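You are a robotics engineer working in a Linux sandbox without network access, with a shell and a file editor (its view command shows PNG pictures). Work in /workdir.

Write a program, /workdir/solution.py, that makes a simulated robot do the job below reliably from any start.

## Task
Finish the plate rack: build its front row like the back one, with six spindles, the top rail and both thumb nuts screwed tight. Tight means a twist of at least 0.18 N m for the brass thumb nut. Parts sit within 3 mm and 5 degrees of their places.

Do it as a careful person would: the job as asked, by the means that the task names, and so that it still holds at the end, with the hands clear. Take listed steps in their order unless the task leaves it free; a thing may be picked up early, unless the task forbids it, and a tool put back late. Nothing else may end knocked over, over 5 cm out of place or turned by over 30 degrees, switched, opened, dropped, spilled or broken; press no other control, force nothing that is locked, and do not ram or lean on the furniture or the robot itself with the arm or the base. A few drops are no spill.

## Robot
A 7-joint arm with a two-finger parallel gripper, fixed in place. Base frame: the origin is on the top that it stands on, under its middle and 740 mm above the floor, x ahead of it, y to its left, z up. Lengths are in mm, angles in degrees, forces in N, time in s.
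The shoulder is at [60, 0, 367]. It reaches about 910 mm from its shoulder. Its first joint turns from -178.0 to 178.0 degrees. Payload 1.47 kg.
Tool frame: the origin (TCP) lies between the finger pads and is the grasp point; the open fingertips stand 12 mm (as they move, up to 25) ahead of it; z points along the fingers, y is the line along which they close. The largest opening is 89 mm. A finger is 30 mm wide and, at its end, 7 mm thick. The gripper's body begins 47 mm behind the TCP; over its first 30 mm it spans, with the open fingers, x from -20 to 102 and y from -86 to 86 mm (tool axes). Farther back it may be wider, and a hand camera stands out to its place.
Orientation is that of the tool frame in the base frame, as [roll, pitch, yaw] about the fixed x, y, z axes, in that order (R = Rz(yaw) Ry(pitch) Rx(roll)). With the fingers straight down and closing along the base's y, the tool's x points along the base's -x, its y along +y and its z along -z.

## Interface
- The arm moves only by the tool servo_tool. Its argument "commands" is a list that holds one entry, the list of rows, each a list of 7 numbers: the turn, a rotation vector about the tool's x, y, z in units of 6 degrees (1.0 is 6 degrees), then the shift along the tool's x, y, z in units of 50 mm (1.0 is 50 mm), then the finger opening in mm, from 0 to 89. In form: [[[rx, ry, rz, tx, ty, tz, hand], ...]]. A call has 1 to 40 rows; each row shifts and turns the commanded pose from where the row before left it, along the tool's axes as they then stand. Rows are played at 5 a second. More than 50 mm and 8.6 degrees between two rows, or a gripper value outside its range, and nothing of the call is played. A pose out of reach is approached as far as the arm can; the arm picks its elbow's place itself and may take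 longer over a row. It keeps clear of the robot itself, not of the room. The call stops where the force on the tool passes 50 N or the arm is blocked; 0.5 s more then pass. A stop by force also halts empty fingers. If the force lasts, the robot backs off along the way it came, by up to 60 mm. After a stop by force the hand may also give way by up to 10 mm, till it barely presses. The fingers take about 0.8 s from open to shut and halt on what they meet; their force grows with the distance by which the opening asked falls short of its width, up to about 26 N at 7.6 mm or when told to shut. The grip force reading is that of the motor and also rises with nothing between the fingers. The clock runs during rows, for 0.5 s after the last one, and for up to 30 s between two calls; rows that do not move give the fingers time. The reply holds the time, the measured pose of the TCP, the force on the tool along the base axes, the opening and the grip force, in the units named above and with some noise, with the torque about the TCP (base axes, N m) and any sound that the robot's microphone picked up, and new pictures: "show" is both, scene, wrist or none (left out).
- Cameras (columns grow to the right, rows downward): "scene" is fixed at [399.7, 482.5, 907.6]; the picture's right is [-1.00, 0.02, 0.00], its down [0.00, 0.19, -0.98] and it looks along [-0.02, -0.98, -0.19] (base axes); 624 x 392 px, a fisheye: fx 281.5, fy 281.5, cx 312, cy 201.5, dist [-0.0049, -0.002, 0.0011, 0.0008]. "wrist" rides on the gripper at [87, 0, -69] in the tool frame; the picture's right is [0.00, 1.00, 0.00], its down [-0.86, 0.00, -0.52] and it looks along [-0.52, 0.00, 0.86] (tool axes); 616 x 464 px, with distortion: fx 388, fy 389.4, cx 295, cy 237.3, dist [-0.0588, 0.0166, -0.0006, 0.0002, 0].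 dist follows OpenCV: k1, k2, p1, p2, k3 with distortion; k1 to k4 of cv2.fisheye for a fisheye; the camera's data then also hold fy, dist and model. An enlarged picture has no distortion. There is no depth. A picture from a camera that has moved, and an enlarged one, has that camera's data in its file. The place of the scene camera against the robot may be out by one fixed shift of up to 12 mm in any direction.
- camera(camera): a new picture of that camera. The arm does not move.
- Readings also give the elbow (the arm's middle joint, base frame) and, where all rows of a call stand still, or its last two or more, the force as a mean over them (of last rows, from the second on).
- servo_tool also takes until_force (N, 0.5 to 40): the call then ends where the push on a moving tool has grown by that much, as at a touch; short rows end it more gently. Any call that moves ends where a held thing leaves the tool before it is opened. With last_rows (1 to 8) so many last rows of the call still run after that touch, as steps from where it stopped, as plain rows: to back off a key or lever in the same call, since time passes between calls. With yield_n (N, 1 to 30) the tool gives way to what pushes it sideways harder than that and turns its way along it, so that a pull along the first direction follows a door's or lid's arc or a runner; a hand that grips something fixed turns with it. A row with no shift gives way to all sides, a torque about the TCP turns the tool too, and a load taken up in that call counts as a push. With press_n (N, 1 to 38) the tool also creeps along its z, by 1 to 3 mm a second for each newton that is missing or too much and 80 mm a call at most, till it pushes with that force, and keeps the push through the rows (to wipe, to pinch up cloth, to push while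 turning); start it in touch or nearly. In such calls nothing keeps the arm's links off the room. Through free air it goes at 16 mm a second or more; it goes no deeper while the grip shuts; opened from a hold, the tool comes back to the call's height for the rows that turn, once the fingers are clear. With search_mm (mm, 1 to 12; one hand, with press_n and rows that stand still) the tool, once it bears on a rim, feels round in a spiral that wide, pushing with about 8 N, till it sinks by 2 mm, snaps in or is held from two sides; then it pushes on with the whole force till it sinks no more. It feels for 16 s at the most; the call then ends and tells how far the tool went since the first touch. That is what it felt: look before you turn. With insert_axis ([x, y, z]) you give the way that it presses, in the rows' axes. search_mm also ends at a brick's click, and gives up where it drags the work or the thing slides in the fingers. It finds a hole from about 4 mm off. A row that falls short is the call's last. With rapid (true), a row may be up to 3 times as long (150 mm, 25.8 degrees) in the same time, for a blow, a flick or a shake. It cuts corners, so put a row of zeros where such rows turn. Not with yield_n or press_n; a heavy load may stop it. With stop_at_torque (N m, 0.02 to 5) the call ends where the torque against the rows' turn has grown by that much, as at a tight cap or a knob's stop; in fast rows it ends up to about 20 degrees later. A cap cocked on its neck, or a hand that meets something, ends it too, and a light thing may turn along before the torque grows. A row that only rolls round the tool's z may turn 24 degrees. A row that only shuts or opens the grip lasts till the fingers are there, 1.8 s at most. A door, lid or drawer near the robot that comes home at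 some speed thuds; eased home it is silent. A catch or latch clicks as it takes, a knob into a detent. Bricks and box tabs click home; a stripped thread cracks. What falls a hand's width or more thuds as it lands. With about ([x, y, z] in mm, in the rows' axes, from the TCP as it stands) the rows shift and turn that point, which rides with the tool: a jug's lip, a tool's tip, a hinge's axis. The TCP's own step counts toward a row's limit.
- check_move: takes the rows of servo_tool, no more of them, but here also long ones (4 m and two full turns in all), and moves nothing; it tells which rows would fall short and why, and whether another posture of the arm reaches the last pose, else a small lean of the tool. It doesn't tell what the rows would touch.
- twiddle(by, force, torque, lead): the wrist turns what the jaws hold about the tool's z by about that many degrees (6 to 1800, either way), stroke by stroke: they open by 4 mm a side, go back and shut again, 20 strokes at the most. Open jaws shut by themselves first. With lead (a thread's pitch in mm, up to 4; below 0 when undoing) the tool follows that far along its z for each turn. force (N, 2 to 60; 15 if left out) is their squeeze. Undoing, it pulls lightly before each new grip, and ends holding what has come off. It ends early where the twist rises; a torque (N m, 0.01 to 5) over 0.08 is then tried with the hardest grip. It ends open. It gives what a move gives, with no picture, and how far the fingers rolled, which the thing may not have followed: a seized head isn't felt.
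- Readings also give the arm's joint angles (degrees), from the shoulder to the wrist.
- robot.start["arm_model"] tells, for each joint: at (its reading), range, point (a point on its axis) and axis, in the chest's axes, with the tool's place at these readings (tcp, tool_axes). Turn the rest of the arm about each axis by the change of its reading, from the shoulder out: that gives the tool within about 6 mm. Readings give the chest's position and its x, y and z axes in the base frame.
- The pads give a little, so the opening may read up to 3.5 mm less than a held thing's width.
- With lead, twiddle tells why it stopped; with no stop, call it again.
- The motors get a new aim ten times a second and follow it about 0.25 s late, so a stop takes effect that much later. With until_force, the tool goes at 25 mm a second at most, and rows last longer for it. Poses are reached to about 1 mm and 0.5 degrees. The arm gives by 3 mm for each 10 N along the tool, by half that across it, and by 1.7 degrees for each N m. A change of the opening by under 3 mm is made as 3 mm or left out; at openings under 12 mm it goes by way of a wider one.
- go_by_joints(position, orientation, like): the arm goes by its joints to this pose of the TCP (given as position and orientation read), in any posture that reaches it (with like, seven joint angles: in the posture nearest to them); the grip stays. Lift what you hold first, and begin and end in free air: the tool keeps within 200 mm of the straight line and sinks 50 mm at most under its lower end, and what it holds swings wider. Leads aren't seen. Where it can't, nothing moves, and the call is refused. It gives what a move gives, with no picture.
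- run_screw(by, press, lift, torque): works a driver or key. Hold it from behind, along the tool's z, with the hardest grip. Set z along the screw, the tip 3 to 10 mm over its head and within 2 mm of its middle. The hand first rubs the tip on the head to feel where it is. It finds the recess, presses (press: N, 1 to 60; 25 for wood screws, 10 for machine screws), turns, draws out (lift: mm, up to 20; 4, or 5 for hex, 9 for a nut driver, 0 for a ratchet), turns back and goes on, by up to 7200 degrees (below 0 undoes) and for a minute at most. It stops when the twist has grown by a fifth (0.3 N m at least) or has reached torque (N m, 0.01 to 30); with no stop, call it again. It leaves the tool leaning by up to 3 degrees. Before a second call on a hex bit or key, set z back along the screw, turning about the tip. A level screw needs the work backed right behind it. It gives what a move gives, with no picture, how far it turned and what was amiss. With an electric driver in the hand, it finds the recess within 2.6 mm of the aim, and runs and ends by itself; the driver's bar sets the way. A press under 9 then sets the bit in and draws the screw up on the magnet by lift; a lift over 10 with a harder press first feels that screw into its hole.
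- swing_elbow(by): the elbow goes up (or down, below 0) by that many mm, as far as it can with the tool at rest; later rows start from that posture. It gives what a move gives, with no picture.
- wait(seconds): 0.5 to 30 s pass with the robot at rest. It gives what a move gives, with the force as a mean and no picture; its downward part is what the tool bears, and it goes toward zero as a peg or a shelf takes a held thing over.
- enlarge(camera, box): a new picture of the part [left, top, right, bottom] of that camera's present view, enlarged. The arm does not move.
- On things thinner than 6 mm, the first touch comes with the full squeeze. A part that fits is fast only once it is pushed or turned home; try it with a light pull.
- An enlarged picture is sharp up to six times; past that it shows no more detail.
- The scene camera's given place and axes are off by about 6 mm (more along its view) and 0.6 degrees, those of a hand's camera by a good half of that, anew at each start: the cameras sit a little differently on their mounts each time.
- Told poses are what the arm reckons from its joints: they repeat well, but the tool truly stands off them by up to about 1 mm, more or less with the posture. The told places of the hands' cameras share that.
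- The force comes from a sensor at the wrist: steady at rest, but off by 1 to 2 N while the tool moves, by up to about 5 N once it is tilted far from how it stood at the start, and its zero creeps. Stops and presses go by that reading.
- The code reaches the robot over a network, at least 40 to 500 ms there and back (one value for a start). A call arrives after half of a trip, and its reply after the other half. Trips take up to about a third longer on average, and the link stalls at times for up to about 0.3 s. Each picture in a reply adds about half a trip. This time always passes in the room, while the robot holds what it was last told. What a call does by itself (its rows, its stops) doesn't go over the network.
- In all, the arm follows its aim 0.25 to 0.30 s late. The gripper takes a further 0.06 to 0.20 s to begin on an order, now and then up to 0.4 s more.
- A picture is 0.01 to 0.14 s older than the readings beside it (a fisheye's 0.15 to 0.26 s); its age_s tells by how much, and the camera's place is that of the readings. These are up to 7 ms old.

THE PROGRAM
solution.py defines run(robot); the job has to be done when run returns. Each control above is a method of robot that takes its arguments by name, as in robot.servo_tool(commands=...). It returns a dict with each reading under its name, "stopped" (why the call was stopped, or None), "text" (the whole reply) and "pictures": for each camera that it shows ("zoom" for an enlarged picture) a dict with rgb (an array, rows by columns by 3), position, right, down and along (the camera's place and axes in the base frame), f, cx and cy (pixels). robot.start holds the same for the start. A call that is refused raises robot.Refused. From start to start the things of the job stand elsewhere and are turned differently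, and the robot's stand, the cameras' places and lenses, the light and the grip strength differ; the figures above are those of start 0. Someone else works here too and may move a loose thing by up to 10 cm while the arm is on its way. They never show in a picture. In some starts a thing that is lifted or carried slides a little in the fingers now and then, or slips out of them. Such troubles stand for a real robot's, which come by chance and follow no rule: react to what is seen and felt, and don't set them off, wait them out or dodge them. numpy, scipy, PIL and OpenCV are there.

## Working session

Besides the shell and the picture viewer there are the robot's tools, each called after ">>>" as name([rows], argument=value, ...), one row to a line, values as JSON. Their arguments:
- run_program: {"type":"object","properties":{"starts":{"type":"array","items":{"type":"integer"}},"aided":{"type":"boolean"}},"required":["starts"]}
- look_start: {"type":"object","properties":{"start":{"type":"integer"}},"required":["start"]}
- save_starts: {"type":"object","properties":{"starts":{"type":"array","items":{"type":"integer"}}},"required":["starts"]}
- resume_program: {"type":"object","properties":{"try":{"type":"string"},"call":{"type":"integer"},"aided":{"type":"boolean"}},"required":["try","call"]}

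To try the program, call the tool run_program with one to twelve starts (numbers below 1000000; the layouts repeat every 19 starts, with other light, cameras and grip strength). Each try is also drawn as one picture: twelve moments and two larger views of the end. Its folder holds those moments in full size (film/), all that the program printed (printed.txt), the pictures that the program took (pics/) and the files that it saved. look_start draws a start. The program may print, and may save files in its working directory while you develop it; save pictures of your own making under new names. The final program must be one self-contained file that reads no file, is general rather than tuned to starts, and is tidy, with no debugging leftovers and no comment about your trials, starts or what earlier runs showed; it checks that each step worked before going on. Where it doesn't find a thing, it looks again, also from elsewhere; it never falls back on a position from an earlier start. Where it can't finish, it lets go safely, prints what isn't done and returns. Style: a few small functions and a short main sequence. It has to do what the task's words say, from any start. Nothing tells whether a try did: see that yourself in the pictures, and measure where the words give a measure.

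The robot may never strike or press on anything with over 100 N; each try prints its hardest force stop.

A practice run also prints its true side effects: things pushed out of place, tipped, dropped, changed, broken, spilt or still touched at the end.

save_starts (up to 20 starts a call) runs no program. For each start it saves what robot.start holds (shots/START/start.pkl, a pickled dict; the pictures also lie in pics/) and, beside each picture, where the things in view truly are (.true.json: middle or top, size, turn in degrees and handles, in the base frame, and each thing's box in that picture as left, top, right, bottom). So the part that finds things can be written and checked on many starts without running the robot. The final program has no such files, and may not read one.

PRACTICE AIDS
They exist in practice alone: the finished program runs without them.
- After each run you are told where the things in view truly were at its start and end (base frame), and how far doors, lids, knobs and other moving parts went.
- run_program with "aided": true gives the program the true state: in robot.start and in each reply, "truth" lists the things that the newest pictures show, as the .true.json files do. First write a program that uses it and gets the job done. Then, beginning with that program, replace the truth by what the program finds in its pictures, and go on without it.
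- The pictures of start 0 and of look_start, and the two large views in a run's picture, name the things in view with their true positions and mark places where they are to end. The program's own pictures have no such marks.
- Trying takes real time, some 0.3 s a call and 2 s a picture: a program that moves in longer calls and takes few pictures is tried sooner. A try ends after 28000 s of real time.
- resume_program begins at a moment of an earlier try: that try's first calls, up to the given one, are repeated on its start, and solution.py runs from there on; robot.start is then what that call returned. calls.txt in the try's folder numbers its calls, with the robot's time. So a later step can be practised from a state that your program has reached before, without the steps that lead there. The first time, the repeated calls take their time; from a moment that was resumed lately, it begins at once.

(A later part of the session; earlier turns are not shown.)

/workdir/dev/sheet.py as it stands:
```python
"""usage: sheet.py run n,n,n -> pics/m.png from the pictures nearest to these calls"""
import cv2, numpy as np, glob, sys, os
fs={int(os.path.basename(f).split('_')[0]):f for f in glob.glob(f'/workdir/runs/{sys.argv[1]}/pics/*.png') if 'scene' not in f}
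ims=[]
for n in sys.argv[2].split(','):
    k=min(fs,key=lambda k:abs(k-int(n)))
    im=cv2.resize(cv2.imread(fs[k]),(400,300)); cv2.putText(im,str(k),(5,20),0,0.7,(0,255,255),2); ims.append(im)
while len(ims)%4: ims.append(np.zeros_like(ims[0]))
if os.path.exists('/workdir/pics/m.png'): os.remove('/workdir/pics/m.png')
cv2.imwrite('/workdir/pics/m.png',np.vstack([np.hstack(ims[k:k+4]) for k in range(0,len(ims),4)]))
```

```bash
cd /workdir && cat src/g_handling.py src/h_recovery.py src/i_job.py
```

```text
# ---------------------------------------------------------------- taking and placing

SHIFTS = [pose(p) for p in grid(*[np.arange(-9, 10, 1.5)] * 2).reshape(-1, 3)]
PROBES = [(0, 0), (0, 0), (1.2, 0), (-1.2, 0), (0, 0), (0, 1), (0, -1), (2.4, 0), (-2.4, 0), (0, 0), (4, 0), (-4, 0)]


def rise(arm, kit):
    arm.move(*way_up(arm, kit))


def between_pads(held, kind):
    """The pose that a part takes as the pads centre it and square it up."""
    pinched = np.array([0, 0, kind.size[2] - 9])
    squared = pose(apply(held, pinched) * (1, 0, 1), np.degrees(np.cross(held[:3, 1], (0, np.sign(held[1, 1]), 0))))
    return squared @ pose(-held[:3, 3]) @ held @ pose(-pinched)


def close_on(arm, kit, kind, part, grasp, extra=0.0):
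    """Comes straight down to a grasp, or up to extra beyond it until the fingertips touch, and grips."""
    arm.place(raised(grasp, min(kind.hover - 15, arm.aim[2, 3] - grasp[2, 3])))
    if arm.feel_down(arm.tool[2, 3] - grasp[2, 3] + extra, 5 if extra else 8, 2 if extra else 5):
        log('touched', arm.tool[2, 3] - grasp[2, 3])
        if arm.tool[2, 3] > grasp[2, 3] + 3:
            kit.blocked.append(grasp)
            raise Trouble(f"the hand did not get down to the {kind.name}")
        arm.move(raised(arm.aim, 0.5))
    arm.grip(0)
    if abs(arm.reading["opening"] - kind.size[1]) > 3.5:
        raise Trouble(f"the fingers missed the {kind.name}")
    arm.load, arm.origin, arm.slid = kind, part, False
    arm.held = between_pads(inverse(arm.tool) @ part, kind)


def hover_over(arm, kit, kind, part, goal):
    """Brings the open hand over a part; returns the grasp that it then stands over."""
    grasp = choose_grasp(arm, kit, kind, part, goal)
    if grasp is None:
        raise Trouble(f"the {kind.name} is out of reach")
    arm.move(overhead(kit, raised(grasp, kind.hover)))
    arm.level_elbow()
    arm.move(raised(grasp, kind.hover))
    return grasp


def take(arm, kit, kind, part, goal):
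    """Measures a loose part from close by and grips it."""
    kit.forget(part)
    kit.suspect = part
    grasp = hover_over(arm, kit, kind, part, goal)
    part = part @ upright((0, 0, 0), angle_about(part[:3, 2], part[:3, 1], -grasp[:3, 1]))
    seen, support = refit([arm.look()], kind.outline, part, part @ SHIFTS, (2, 2, 0.02, 0.2, 0.05, 1))
    log('hover', kind.name, round(support, 2), (inverse(part) @ seen)[:3, 3])
    if support < 0.4:
        raise Trouble(f"the {kind.name} is not where it was")
    close_on(arm, kit, kind, seen, seen @ inverse(part) @ grasp)


def see_gap(arm):
    return arm.zoom(apply(arm.tool, (3, 0, 0)), 75)


def see_length(arm):
    return arm.zoom(apply(arm.tool, UP * 115), 180)


def watch_spindle(arm):
    """A view of the finger gap; the held spindle is measured anew if it seems to have slid."""
    gap, before = see_gap(arm), arm.part
    changed = np.corrcoef(top_pattern(gap, before), arm.pattern)[0, 1] < 0.55
    slid = follow_top(gap, before) if changed else before
    if slid is not before:
        views = [gap, see_length(arm)]
        fits = [fit_outline(views, Spindle.outline, T, IN_HAND, 1.2) for T in (before, slid)]
        fits += [follow_tip(views, slid)]
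        best = np.argmax([share + bonus for (_, share), bonus in zip(fits, (0.07, 0.05, 0))])
        log('SLID', best, (inverse(before) @ slid)[:3, 3], np.round([f[1] * 100 for f in fits]), (inverse(before) @ fits[best][0])[:3, 3], truth_off(Spindle, fits[best][0]))
        if best:
            arm.held, arm.slid = inverse(arm.tool) @ fits[best][0], True
    arm.pattern = top_pattern(gap, arm.part)
    return gap


def feel_spindle(arm, kit):
    """Touches the base with the held spindle to learn how far it stands out, and looks for both its ends."""
    surface = kit.rack[2, 3] + BASE_TOP
    if arm.feel_down(arm.tool[2, 3] - surface - SPINDLE_LENGTH + 26, 4, 1.3):
        log('felt', round(surface - arm.part[2, 3], 1))
        arm.held = inverse(arm.tool) @ raised(arm.part, surface - arm.part[2, 3])
    arm.lift(surface + 14)
    views, moves = [see_gap(arm), see_length(arm)], slides(np.arange(-16, 16, 0.4), [0], [0])
    guess = arm.part @ moves[np.argmax(top_support(views[0], arm.part, moves))]
    fits = [fit_outline(views, Spindle.outline, arm.part, IN_HAND, 1.2)]
    fits += [follow_tip(views, T) for T in (guess, arm.part)]
    seen = max(fits, key=lambda fit: fit[1])[0]
    log('felt spindle', np.round([f[1] * 100 for f in fits]), (inverse(arm.part) @ guess)[0, 3].round(1), (inverse(arm.part) @ seen)[:3, 3], truth_off(Spindle, seen))
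    arm.held, arm.pattern, arm.slid = inverse(arm.tool) @ seen, top_pattern(views[0], seen), False


def measure_spindle(arm, kit, doubtful):
    """Measures the held spindle; by touch as well if it has slid, is in doubt or is not seen clearly."""
    gap = watch_spindle(arm)
    views = [gap, arm.zoom(arm.part[:3, 3], 70)]
    seen, share = fit_outline(views, Spindle.outline, arm.part, IN_HAND, 2.0)
    log('held spindle', round(share, 2), end_support(views[1], seen[None], 0), (inverse(arm.part) @ seen)[:3, 3], truth_off(Spindle, seen))
    if doubtful or arm.slid or share < 0.5 or end_support(views[1], seen[None], 0) < 0.12:
        return feel_spindle(arm, kit)
    arm.held, arm.pattern = inverse(arm.tool) @ seen, top_pattern(gap, seen)


def measure_held(arm, kit, doubtful):
    """Measures the part in the fingers. Its height there is taken as known unless it has slid."""
    kind, guess = arm.load, arm.part
    if kind is Spindle:
        return measure_spindle(arm, kit, doubtful)
    views = [arm.zoom(apply(guess, UP * 10), 75) if kind is Nut else arm.look()]
    seen, share = refit(views, kind.outline, guess, arm.tool @ kind.slides @ arm.held, IN_HAND)
    if distance(seen, guess) < 3:
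        seen, share = fit_outline(views, kind.outline, guess, np.multiply(IN_HAND, (1, 1, 0.02, 1, 1, 1)))
    log('held', kind.name, round(share, 2), (inverse(guess) @ seen)[:3, 3], turn_of(inverse(guess) @ seen), truth_off(kind, seen))
    if share > 0.45:
        arm.held = inverse(arm.tool) @ seen


def measure_socket(arm, goal):
    """The goal, moved to where the camera shows its hole or stud."""
    if arm.load is Rail:
        return goal
    view = arm.zoom(apply(goal, UP * arm.load.sink), 50)
    seen, share = refit([view], arm.load.socket, goal, goal @ SHIFTS, (3, 3, 0.01, 0.01, 0.01, 0.01))
    log('socket', round(share, 2), (inverse(goal) @ seen)[:3, 3])
    return seen if share > 0.6 else goal


def lower_into(arm, goal, sink):
    """Lowers the held part straight onto its goal; tells whether it went all the way."""
    arm.place(arm.bringing(raised(goal, sink + 4)), arm.held[:3, 3])
    short = sink + 4
    for force in arm.load.pushes:
        met = arm.feel_down(short + 1 + force, force, 1.3)
        short = arm.part[2, 3] - goal[2, 3]
        log('lowered', arm.load.name, met, round(short, 1), arm.reading['ft_force'])
        if not 3 < short < sink - force / 3:
            break
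    return met and abs(short) < 3.5


def confirm(arm, kind, goal):
    """Backs off from a part that it has let go, and checks that it sits in its place."""
    arm.move(*[within_reach(raised(arm.aim, share * kind.hover)) for share in (0.5, 1)])
    top = UP * kind.size[2]
    view = arm.look() if kind is Rail else arm.zoom(apply(goal, top), 60)
    seen, share = refit([view], kind.outline, goal, goal @ SHIFTS, (2, 2, 0.3, 0.2, 0.2, 1))
    log('confirm', kind.name, round(share, 2), apply(seen, top) - apply(goal, top), truth_off(kind, seen))
    if share < 0.35 or np.linalg.norm(apply(seen, top) - apply(goal, top)) > 3.5:
        raise Trouble(f"the {kind.name} does not sit in its place")
    return seen


def seat(arm, kit, goal):
    """Brings the held part into its place from a pose nearby, feeling round it if it meets a rim."""
    kind = arm.load
    for attempt, probe in enumerate(PROBES):
        before = arm.held
        measure_held(arm, kit, attempt % 3 == 1)
        if distance(before, arm.held) < 5:
            goal = measure_socket(arm, goal)
            if lower_into(arm, goal @ pose((*probe, 0)), kind.sink):
                arm.release()
                return confirm(arm, kind, goal)
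        waiting = stand_off(kit, kind, goal)
        arm.lift(waiting[2, 3])
        arm.move(arm.bringing(waiting), step=12)
    raise Trouble(f"the {kind.name} does not go into its place")


def carry_spindle(arm, kit, place):
    """Carries a spindle to its hole, watching it on the way; returns its goal there."""
    arm.pattern = top_pattern(see_gap(arm), arm.part)
    for _ in range(8):
        goal = choose_put(arm, kit, place)
        waiting = stand_off(kit, Spindle, goal)
        arm.lift(waiting[2, 3])
        way, held = arm.path(spindle_route(arm, kit, arm.bringing(waiting)), 12), arm.held
        while way:
            watch_spindle(arm)
            if distance(held, arm.held) > 5:
                break
            count = 1 + sum(distance(T @ held, arm.aim @ held) < 35 for T in way[:12])
            arm.move(*way[:count], step=15)
            way = way[count:]
        else:
            return goal
    raise Trouble("the spindle keeps sliding")


# ---------------------------------------------------------------- getting a lost part back

def ring(arm, kit, point, size=None):
    """Views of a point from up to four sides: whole pictures, or enlarged ones that are size mm wide."""
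    arm.opening, views = 89, []
    for side in ((0, 15), (-90, -25), (0, -25), (90, -25)):
        tool = overhead(kit, viewpoint(arm, point, 340 if size else 400, *side))
        if arm.can_reach([tool]):
            arm.move(tool)
            arm.level_elbow()
            views.append(arm.zoom(point, size) if size else arm.look())
    return views


def search(arm, kit, kind):
    """Looks for a part that is not accounted for: where it was last, all over the kit, and wider on each retry."""
    passed, fits = [middle_of(kind, T) for T in kit.known(kind)], [(None, 0.0)]
    places = grid((-220, 220, 0), (-50, -230, 110)).reshape(-1, 3) * (1 + 0.15 * max(kit.retries - 1, 0))
    for place in [kit.suspect] + [kit.board @ pose(place) for place in places]:
        frame = upright((*place[:2, 3], kit.rack[2, 3]), 0)
        views = ring(arm, kit, apply(frame, UP * 40))
        guesses = spot_fallen(views, frame, kind, kit.boxes()) if len(views) > 1 else []
        log('search', kind.name, apply(inverse(kit.rack), frame[:3, 3]).round(), len(views), [apply(inverse(kit.rack), g[:3, 3]).round().tolist() for g in guesses[:4]])
        for _ in range(2):
            guesses = [T for T in guesses if all(distance(T, other) > 20 for other in passed)]
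            views = ring(arm, kit, guesses[0][:3, 3], max(kind.size) + 70) if guesses else []
            if len(views) > 1:
                part, score = fit_fallen(views, kind, guesses[0], kit.boxes())
                passed.append(guesses[0])
                fits += [(part, score)] * (not is_inside(middle_of(kind, part)[:3, 3], 2, kit.boxes()))
                if fits[-1][1] > 0.43:
                    return part
    part, score = max(fits, key=lambda fit: fit[1])
    if score < 0.33:
        raise Trouble(f"the {kind.name} was not found")
    return part


def set_down(arm, kit, rest):
    """Carries the held part over the kit to a resting place, feels it in and lets go."""
    kind, kit.suspect = arm.load, rest
    arm.move(*transfer(kit, kind, arm.aim, arm.bringing(rest)), step=20)
    seated = any(lower_into(arm, rest @ pose((*probe, 0)), HOLDER_TOP) for probe in PROBES[1:])
    arm.release()
    rise(arm, kit)
    if seated and elevation(rest[:3, 2]) > 89:
        kit.loose.append((kind, rest))


def set_right(arm, kit, kind, part):
    """Picks a fallen part up and sets it down more upright."""
    arm.grip(kind.size[1] + {Rail: 4, Nut: 8, Spindle: 11}[kind])
    frame, grasp, rest = choose_regrasp(arm, kit, kind, part)
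    arm.move(*column(kit, grasp)[::-1], raised(grasp, 25))
    close_on(arm, kit, kind, frame, grasp, 1.5)
    set_down(arm, kit, rest)


def recover(arm, kit, kind, goal):
    """Finds a missing part and, if need be, regrasps it until it can be taken to its goal."""
    for _ in range(7):
        kit.fallen = [entry for entry in kit.fallen if entry[0] is not kind]
        part = kit.suspect = search(arm, kit, kind)
        stands = elevation(part[:3, 2]) > (55 if kind is Rail else 82)
        if stands and choose_grasp(arm, kit, kind, part, goal) is not None:
            return part
        try:
            set_right(arm, kit, kind, part)
        except Trouble:
            kit.fallen.append((kind, part))
            raise
        if not kit.lacks(kind):
            return kit.parts(kind)[-1]
    raise Trouble(f"the {kind.name} does not stay upright")


def let_go(arm, kit):
    """Frees the hand after a trouble: what it holds goes back to where it came from."""
    if arm.opening == 0:
        kit.suspect = arm.tool
    try:
        if arm.load:
            set_down(arm, kit, arm.origin)
    except Trouble as trouble:
        print(f"While putting a part back, {trouble}.")
    if arm.opening == 0:
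        arm.release()
    rise(arm, kit)


# ---------------------------------------------------------------- the job

def next_part(arm, kit, kind, goal, near):
    """The part to take next: a missing one if there is any, else the loose one nearest to a pose."""
    if kit.lacks(kind) and (kit.retries < 2 or not kit.parts(kind)):
        return recover(arm, kit, kind, goal)
    return min(kit.parts(kind), key=lambda T: distance(T, near))


def fit_spindle(arm, kit, x):
    """Sets a spindle into a hole, unless an earlier attempt has left one standing in it."""
    place = pose((x, FRONT, HOLE_FLOOR))
    goal, mouth = kit.rack @ place, apply(kit.rack, (x, FRONT, BASE_TOP - 0.5))
    views = ring(arm, kit, apply(goal, UP * 90), 240) if kit.retries else []
    filled = views and not is_empty(views, mouth, 6)
    if not filled or find_standing(views, goal) is None:
        log('HOLE', 'filled' if filled else 'free')
        near = kit.rack @ pose((np.sign(x) * 500, -10, 0))
        part = recover(arm, kit, Spindle, goal) if filled else next_part(arm, kit, Spindle, goal, near)
        take(arm, kit, Spindle, part, goal)
        seat(arm, kit, carry_spindle(arm, kit, goal))
    kit.fitted.append((Spindle, place))


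def right_spindles(arm, kit):
    """Checks that the new spindles stand upright enough for the rail, and rights one that does not."""
    recheck_rack(arm, kit)
    views = ring(arm, kit, apply(kit.rack, (0, FRONT, 100)))
    for goal in (kit.rack @ pose((x, FRONT, HOLE_FLOOR)) for x in ROW):
        spindle = find_standing(views, goal)
        if spindle is not None and elevation(spindle[:3, 2]) < 89.1:
            grasp = hover_over(arm, kit, Spindle, goal, goal)
            close_on(arm, kit, Spindle, spindle, spindle @ inverse(goal) @ grasp)
            arm.move(grasp)
            arm.release()
            raise Trouble("a spindle leaned in its hole")


def put_on_top(arm, kit, kind, place):
    """Takes the rail or a nut up and over the rack and seats it."""
    recheck_rack(arm, kit)
    goal = kit.rack @ place
    take(arm, kit, kind, next_part(arm, kit, kind, goal, goal), goal)
    goal = choose_put(arm, kit, goal)
    arm.lift(arm.part[2, 3] + kind.hover)
    arm.move(overhead(kit, arm.aim), arm.bringing(stand_off(kit, kind, goal)), step=25)
    seen = seat(arm, kit, goal)
    kit.fitted.append((kind, pose(apply(inverse(kit.rack), seen[:3, 3]))))


def screw_down(arm, kit):
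    """Screws the nut that was put on last down until it is tight, and then gives it a firm last twist."""
    nut, travel = kit.rack @ kit.fitted[-1][1], STUD_TIP - NUT_LEAD_IN - RAIL_TOP
    tools = turned(pointing_down(apply(nut, UP * (FINGERTIP + 4)), 0), Nut.symmetry)
    tool = tools[np.argmin(awkwardness(raised(tools, 4), kit, Nut.opening) + (posture(tools)[2][2] / 60) ** 2)]
    arm.opening = Nut.opening
    arm.move(raised(tool, 34))
    for _ in range(6):
        arm.place(raised(tool, -min(kit.wound, travel)))
        tight, rolled = arm.screw(1800, TIGHT_TORQUE)
        kit.wound += rolled / 360 * THREAD_PITCH
        if tight:
            break
    else:
        raise Trouble("the thumb nut does not get tight")
    if kit.wound < 0.8 * travel:
        raise Trouble("the thumb nut jams before it is down")
    arm.place(raised(tool, -travel))
    arm.screw(240, FINAL_TORQUE)
    kit.wound = 0.0


def persist(arm, kit, step, *details):
    """Does a step; after a trouble it frees the hand, finds the rack again and tries anew."""
    for kit.retries in range(ATTEMPTS):
        try:
            if kit.retries:
                let_go(arm, kit)
                recheck_rack(arm, kit)
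            return step(arm, kit, *details)
        except (Trouble, ValueError, arm.robot.Refused) as trouble:
            print(f"Trouble: {trouble}.")
            log('TROUBLE', trouble, apply(inverse(kit.rack), arm.tool[:3, 3]).round(), odd_things())
    let_go(arm, kit)
    raise Trouble(f"{ATTEMPTS} attempts failed")


def run(robot):
    steps = [("finding the parts", take_stock)]
    steps += [(f"spindle {k + 1}", fit_spindle, ROW[k]) for k in (2, 1, 0, 3, 4, 5)]
    steps += [("checking the spindles", right_spindles)]
    steps += [("the top rail", put_on_top, Rail, pose((0, FRONT, RAIL_TOP - RAIL_HEIGHT)))]
    for side, x in (("first", -POST), ("second", POST)):
        steps += [(f"putting on the {side} nut", put_on_top, Nut, pose((x, FRONT, STUD_TIP - NUT_LEAD_IN))),
                  (f"tightening the {side} nut", screw_down)]
    steps += [("the last look at the rack", recheck_rack)]
    arm = Arm(robot)
    try:
        kit = locate_rack(arm)
        while steps:
            persist(arm, kit, *steps[0][1:])
            persist(arm, kit, rise)
            steps.pop(0)
        print("The front row is built and both thumb nuts are tight.")
    except (Trouble, ValueError, robot.Refused) as trouble:
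        print(f"Stopped, because {trouble}. Not done: {', '.join(step[0] for step in steps)}.")
```

```bash
cd /workdir && cut -c1-170 runs/069_start239/calls.txt | sed -n 560,690p
```

```text
560 877.8 s servo_tool
561 882.1 s servo_tool
562 883.1 s swing_elbow
563 883.2 s camera
564 885.0 s servo_tool
565 885.9 s swing_elbow
566 886.1 s camera
567 886.7 s check_move
568 888.4 s servo_tool
569 889.5 s swing_elbow
570 889.7 s camera
571 890.0 s check_move
572 894.1 s servo_tool
573 895.1 s swing_elbow
574 895.3 s camera
575 895.6 s check_move
576 899.1 s servo_tool
577 900.0 s swing_elbow
578 900.2 s camera
579 900.5 s check_move
580 904.0 s servo_tool
581 905.0 s swing_elbow
582 905.2 s camera
583 906.4 s check_move
584 910.2 s servo_tool
585 911.8 s swing_elbow
586 912.0 s enlarge
587 912.3 s check_move
588 916.1 s servo_tool
589 917.1 s swing_elbow
590 917.3 s enlarge
591 917.7 s check_move
592 921.2 s servo_tool
593 922.2 s swing_elbow
594 922.4 s enlarge
595 922.7 s check_move
596 926.2 s servo_tool
597 927.1 s swing_elbow
598 927.3 s enlarge
599 933.4 s servo_tool
600 938.3 s check_move
601 938.5 s check_move
602 938.7 s check_move
603 938.8 s check_move
604 940.7 s servo_tool
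605 945.0 s servo_tool
606 946.3 s swing_elbow
607 946.4 s camera
608 948.2 s servo_tool
609 949.1 s swing_elbow
610 949.3 s camera
611 950.0 s check_move
612 951.6 s servo_tool
613 952.8 s swing_elbow
614 953.0 s camera
615 953.3 s check_move
616 957.4 s servo_tool
617 958.4 s swing_elbow
618 958.5 s camera
619 958.9 s check_move
620 962.4 s servo_tool
621 963.3 s swing_elbow
622 963.5 s camera
623 963.8 s check_move
624 967.3 s servo_tool
625 968.3 s swing_elbow
626 968.5 s camera
627 969.7 s check_move
628 973.6 s servo_tool
629 974.7 s swing_elbow
630 974.9 s enlarge
631 975.2 s check_move
632 979.1 s servo_tool
633 980.2 s swing_elbow
634 980.3 s enlarge
635 980.6 s check_move
636 984.1 s servo_tool
637 985.1 s swing_elbow
638 985.3 s enlarge
639 985.6 s check_move
640 989.1 s servo_tool
641 990.1 s swing_elbow
642 990.3 s enlarge
643 995.8 s servo_tool
644 1000.1 s check_move
645 1000.3 s check_move
646 1000.5 s check_move
647 1000.6 s check_move
648 1002.5 s servo_tool
649 1006.8 s servo_tool
650 1007.8 s swing_elbow
651 1008.0 s camera
652 1009.7 s servo_tool
653 1010.6 s swing_elbow
654 1010.8 s camera
655 1011.4 s check_move
656 1013.1 s servo_tool
657 1014.2 s swing_elbow
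658 1014.4 s camera
659 1014.7 s check_move
660 1018.8 s servo_tool
661 1019.8 s swing_elbow
662 1020.0 s camera
663 1020.3 s check_move
664 1023.8 s servo_tool
665 1024.8 s swing_elbow
666 1024.9 s camera
667 1025.2 s check_move
668 1028.7 s servo_tool
669 1029.7 s swing_elbow
670 1029.9 s camera
671 1031.2 s check_move
672 1035.1 s servo_tool
673 1036.1 s swing_elbow
674 1036.3 s enlarge
675 1036.7 s check_move
676 1040.5 s servo_tool
677 1041.7 s swing_elbow
678 1041.9 s enlarge
679 1042.2 s check_move
680 1045.7 s servo_tool
681 1046.7 s swing_elbow
682 1046.8 s enlarge
683 1047.2 s check_move
684 1050.6 s servo_tool
685 1051.6 s swing_elbow
686 1051.8 s enlarge
687 1057.4 s servo_tool
688 1061.3 s check_move
689 1061.5 s check_move
690 1061.7 s check_move
```

```bash
cd /workdir && cut -c1-170 runs/069_start239/calls.txt | sed -n 470,560p | tr '\n' ';'; echo; ls runs/069_start239/pics | grep png | tr '\n' ' '
```

```text
470 755.6 s servo_tool;471 755.8 s enlarge;472 756.1 s enlarge;473 757.7 s servo_tool;474 759.0 s servo_tool;475 760.3 s servo_tool;476 762.2 s servo_tool;477 763.7 s servo_tool;478 765.2 s servo_tool;479 765.4 s enlarge;480 765.7 s enlarge;481 767.3 s servo_tool;482 768.5 s servo_tool;483 769.8 s servo_tool;484 771.1 s servo_tool;485 772.4 s servo_tool;486 774.3 s servo_tool;487 775.8 s servo_tool;488 777.3 s servo_tool;489 777.5 s enlarge;490 777.8 s enlarge;491 779.4 s servo_tool;492 780.7 s servo_tool;493 782.5 s servo_tool;494 784.0 s servo_tool;495 785.5 s servo_tool;496 785.7 s enlarge;497 786.0 s enlarge;498 787.6 s servo_tool;499 788.9 s servo_tool;500 791.9 s servo_tool;501 793.3 s servo_tool;502 794.8 s servo_tool;503 795.0 s enlarge;504 795.4 s check_move;505 795.6 s check_move;506 795.8 s check_move;507 795.9 s check_move;508 797.8 s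 servo_tool;509 800.3 s servo_tool;510 801.3 s swing_elbow;511 801.5 s camera;512 803.2 s servo_tool;513 804.2 s swing_elbow;514 804.4 s camera;515 805.0 s check_move;516 807.9 s servo_tool;517 808.9 s swing_elbow;518 809.1 s camera;519 809.4 s check_move;520 813.3 s servo_tool;521 814.9 s swing_elbow;522 815.0 s camera;523 815.3 s check_move;524 818.8 s servo_tool;525 819.0 s camera;526 819.3 s check_move;527 823.3 s servo_tool;528 823.5 s camera;529 824.8 s check_move;530 829.9 s servo_tool;531 830.1 s enlarge;532 830.4 s check_move;533 835.2 s servo_tool;534 835.4 s enlarge;535 835.7 s check_move;536 839.2 s servo_tool;537 839.4 s enlarge;538 839.7 s check_move;539 843.2 s servo_tool;540 843.4 s enlarge;541 847.4 s check_move;542 851.5 s servo_tool;543 851.6 s enlarge;544 852.0 s check_move;545 855.8 s servo_tool;546 856.0 s enlarge;547 856.3 s check_move;548 859.8 s servo_tool;549 860.8 s swing_elbow;550 861.0 s enlarge;551 861.3 s check_move;552 864.8 s servo_tool;553 865.8 s swing_elbow;554 866.0 s enlarge;555 871.4 s servo_tool;556 875.3 s check_move;557 875.5 s check_move;558 875.7 s check_move;559 875.9 s check_move;560 877.8 s servo_tool;
000_scene.png 000_wrist.png 004_wrist.png 008_wrist.png 011_wrist.png 015_wrist.png 019_wrist.png 022_wrist.png 025_wrist.png 027_wrist.png 029_wrist.png 033_wrist.png 036_wrist.png 039_wrist.png 041_wrist.png 044_wrist.png 046_wrist.png 049_wrist.png 051_wrist.png 055_wrist.png 069_wrist.png 075_zoom.png 078_zoom.png 080_zoom.png 082_zoom.png 085_zoom.png 087_zoom.png 089_zoom.png 092_zoom.png 094_zoom.png 095_zoom.png 096_zoom.png 104_zoom.png 112_wrist.png 115_zoom.png 120_zoom.png 124_zoom.png 129_zoom.png 141_wrist.png 150_zoom.png 152_zoom.png 155_zoom.png 157_zoom.png 159_zoom.png 161_zoom.png 163_zoom.png 166_zoom.png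 167_zoom.png 168_zoom.png 178_zoom.png 190_wrist.png 199_zoom.png 201_zoom.png 203_zoom.png 205_zoom.png 207_zoom.png 209_zoom.png 212_zoom.png 214_zoom.png 215_zoom.png 216_zoom.png 224_zoom.png 236_wrist.png 242_zoom.png 244_zoom.png 246_zoom.png 248_zoom.png 251_zoom.png 253_zoom.png 255_zoom.png 257_zoom.png 258_zoom.png 259_zoom.png 269_zoom.png 281_wrist.png 286_zoom.png 288_zoom.png 290_zoom.png 292_zoom.png 294_zoom.png 296_zoom.png 298_zoom.png 301_zoom.png 302_zoom.png 303_zoom.png 308_zoom.png 321_wrist.png 328_zoom.png 330_zoom.png 332_zoom.png 335_zoom.png 337_zoom.png 339_zoom.png 341_zoom.png 343_zoom.png 344_zoom.png 345_zoom.png 350_zoom.png 359_wrist.png 362_wrist.png 366_wrist.png 370_wrist.png 375_wrist.png 383_wrist.png 390_wrist.png 401_wrist.png 408_wrist.png 416_wrist.png 422_wrist.png 430_zoom.png 431_zoom.png 437_zoom.png 467_wrist.png 474_wrist.png 481_zoom.png 482_zoom.png 492_zoom.png 493_zoom.png 502_zoom.png 503_zoom.png 508_zoom.png 509_zoom.png 517_zoom.png 518_zoom.png 526_zoom.png 527_zoom.png 536_zoom.png 537_zoom.png 543_zoom.png 544_zoom.png 550_zoom.png 559_wrist.png 562_wrist.png 566_wrist.png 570_wrist.png 573_wrist.png 576_wrist.png 579_zoom.png 582_zoom.png 585_zoom.png 589_zoom.png 592_zoom.png 595_zoom.png 599_zoom.png 603_zoom.png 612_wrist.png 615_wrist.png 620_wrist.png 624_wrist.png 628_wrist.png 632_wrist.png 636_zoom.png 640_zoom.png 644_zoom.png 648_zoom.png 658_wrist.png 661_wrist.png 665_wrist.png 669_wrist.png 673_wrist.png 677_wrist.png 681_zoom.png 685_zoom.png 689_zoom.png 694_zoom.png 703_wrist.png 706_wrist.png 710_wrist.png 714_wrist.png 718_wrist.png 722_wrist.png 726_zoom.png 731_zoom.png 735_zoom.png 739_zoom.png 748_wrist.png 751_wrist.png 755_wrist.png 759_wrist.png 763_wrist.png 767_wrist.png 772_zoom.png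 776_zoom.png 780_zoom.png 784_zoom.png 
```

```bash
cd /workdir && python dev/sheet.py 069_start239 422,430,431,437,467,474,481,482,492,493,502,503,508,509,517,518,526,527,536,537,543,544,550,559
```

```text
(no output)
```

View /workdir/pics/m.png

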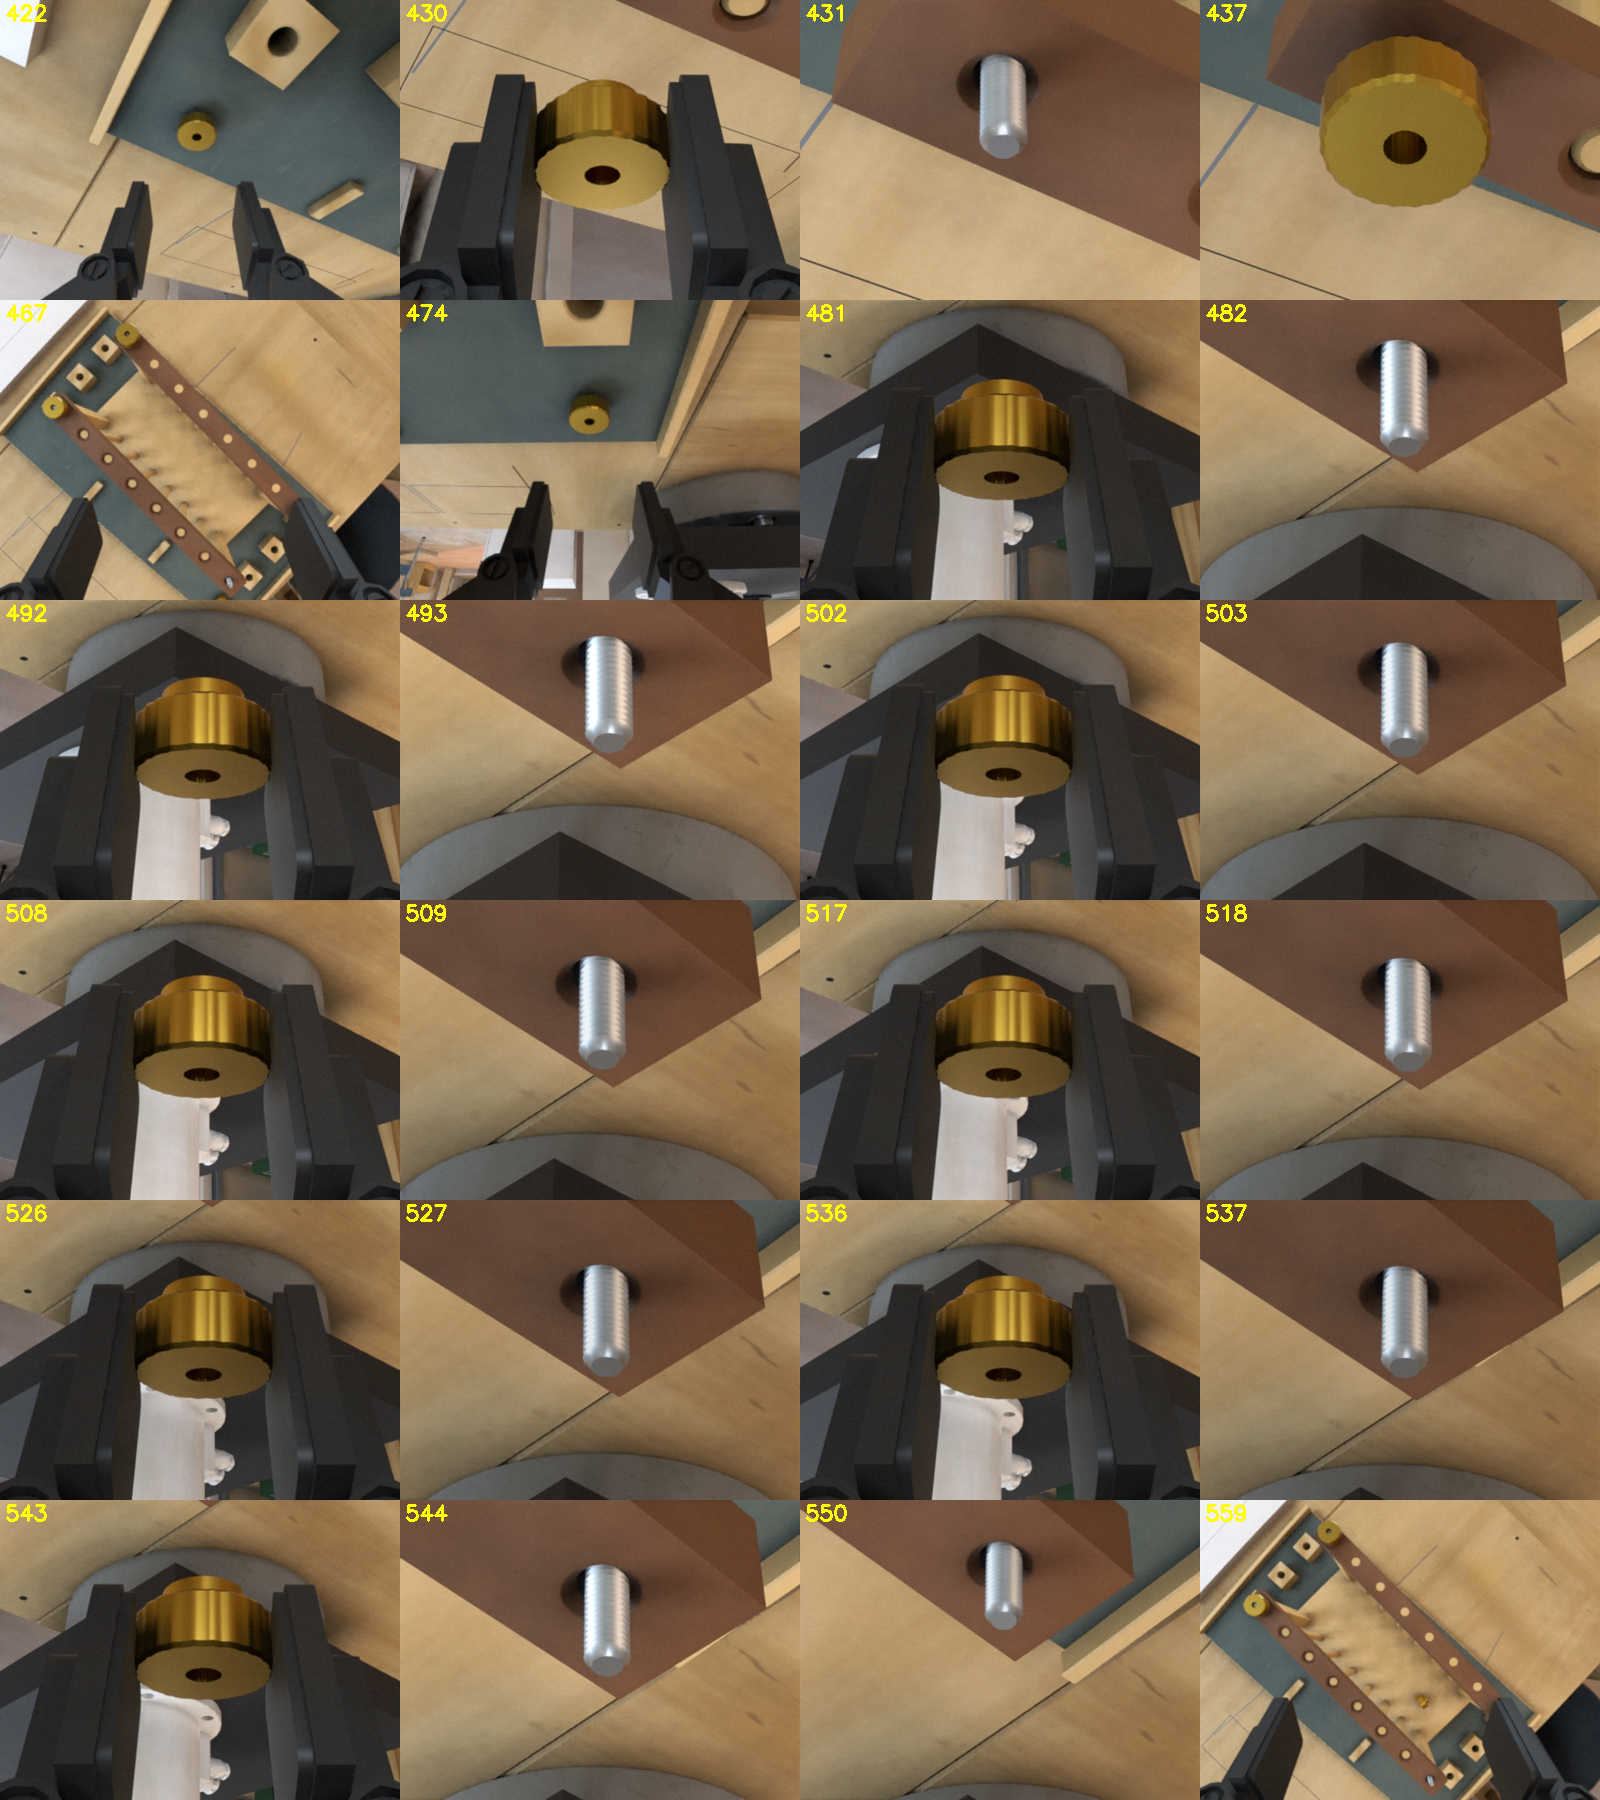

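```bash
cd /workdir && cat dev/build.sh && cat dev/resume.py && sh dev/build.sh && tail -80 solution.py | head -120
```

```text
#!/bin/sh
cd /workdir; cat src/*.py "$@" dev/dbg.py > solution.py; python -m py_compile solution.py && wc -l solution.py
"""usage: resume.py run call 'statements' -> builds a solution.py that goes on from that call"""
import sys,pickle,base64,subprocess,glob
run=glob.glob('/workdir/runs/'+sys.argv[1])[0]; D=pickle.load(open(run+'/calls.pkl','rb')); n=int(sys.argv[2])
c=[c for c in D['calls'] if c['n']==n][0]
blob=base64.b64encode(pickle.dumps((c.get('kit') or D['kit'],D['correction'],D['mount']))).decode()
body=''.join('    '+l+'\n' for l in sys.argv[3].split('\n'))
open('/workdir/dev/_resume.py','w').write(f'\n\ndef run(robot):\n    arm, kit = restore(robot, "{blob}")\n{body}')
subprocess.run(['/workdir/dev/build.sh',*sys.argv[4:],'dev/_resume.py']); print(run,c['who'],c['name'])
1816 solution.py
        if isinstance(v, (list, tuple)): return type(v)(plain(x) for x in v)
        if isinstance(v, dict): return {plain(a): plain(b) for a, b in v.items()}
        return v
    return plain(vars(STATE['kit'])) if 'kit' in STATE else None


def restore(robot, blob):
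    import base64
    def live(v):
        if isinstance(v, str) and v[:1] == '@': return globals()[v[1:]]
        if isinstance(v, (list, tuple)): return type(v)(live(x) for x in v)
        if isinstance(v, dict): return {live(a): live(b) for a, b in v.items()}
        return v
    state, correction, mount = pickle.loads(base64.b64decode(blob))
    arm = Arm(robot); arm.correction = correction; arm.mount = mount
    arm.opening = 0 if arm.reading['finger_force'] > 8 else arm.reading['opening']
    kit = Kit(state['rack']); vars(kit).update(live(state))
    return arm, kit


class Spy:
    def __init__(s, robot):
        s.robot, s.start, s.Refused = robot, robot.start, robot.Refused
        if 'wrist' not in s.start.get('pictures', {}):
            s.start = dict(robot.wait(seconds=0.5), pictures=robot.camera(camera='wrist')['pictures'])
        s.note('start', {}, s.start)

    def note(s, name, k, r):
        if r.get('truth'):
            STATE['truth'] = r['truth']
        STATE['t'] = r.get('time_s', STATE['t'])
        import sys
        f, who = sys._getframe(2), []
        while f and f.f_code.co_name != 'run':
            who.append(f.f_code.co_name); f = f.f_back
        CALLS.append(dict(n=STATE['n'], name=name, who=who, args={a: b for a, b in k.items() if a != 'commands'},
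                          r={a: b for a, b in r.items() if a != 'pictures'}, kit=snapshot(),
                          pics={c: {a: b for a, b in p.items() if a != 'rgb'} for c, p in r.get('pictures', {}).items()}))
        odd = {a: str(b)[:150] for a, b in r.items() if a == 'heard' or ('out of reach' in a and name != 'swing_elbow') or 'rolled' in a or 'went since' in a}
        if odd or (r.get('stopped') and ('until_force' not in k or 'left' in r['stopped'])) or name == 'twiddle':
            log('  !', name, who[:3], (r.get('stopped') or '')[:90], odd, r.get('position'), r.get('opening'), r.get('joint angles') if 'reach' in str(odd) else '')

    def __getattr__(s, name):
        def call(**k):
            r = getattr(s.robot, name)(**k)
            STATE['n'] += 1
            s.note(name, k, r)
            return r
        return call


_run, _Arm, _Kit = run, Arm, Kit


class Arm(_Arm):
    def __init__(s, robot):
        super().__init__(robot); STATE['arm'] = s


class Kit(_Kit):
    def __init__(s, rack):
        super().__init__(rack); STATE['kit'] = s


def odd_things():
    R = inverse(STATE['kit'].rack)
    return [(t['name'].split()[-1], apply(R, t['centre']).round().tolist(), round(wrapped(t['yaw'] + heading(R[:3, 0]))), t['tilt']) for t in STATE['truth'] if t['name'] in NAMES.values()
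            and (t['tilt'] > 2 or 'spindle' not in t['name'] or min(abs(abs(apply(R, t['centre'])[0]) - 240), abs(apply(R, t['centre'])[1] + 60)) > 8)]


def run(robot):
    spy = Spy(robot)
    try:
        _run(spy)
    except Exception as e:
        log('EXC', traceback.format_exc()[-500:])
        print(LOG[-1].strip().split('\n')[-1][:150])
    open('log.txt', 'w').write('\n'.join(LOG) + '\n')
    pickle.dump(dict(calls=CALLS, correction=STATE['arm'].correction, mount=STATE['arm'].mount, extra=STATE.get('extra')), open('calls.pkl', 'wb'))
    print('end', STATE['n'], STATE['t'])
```

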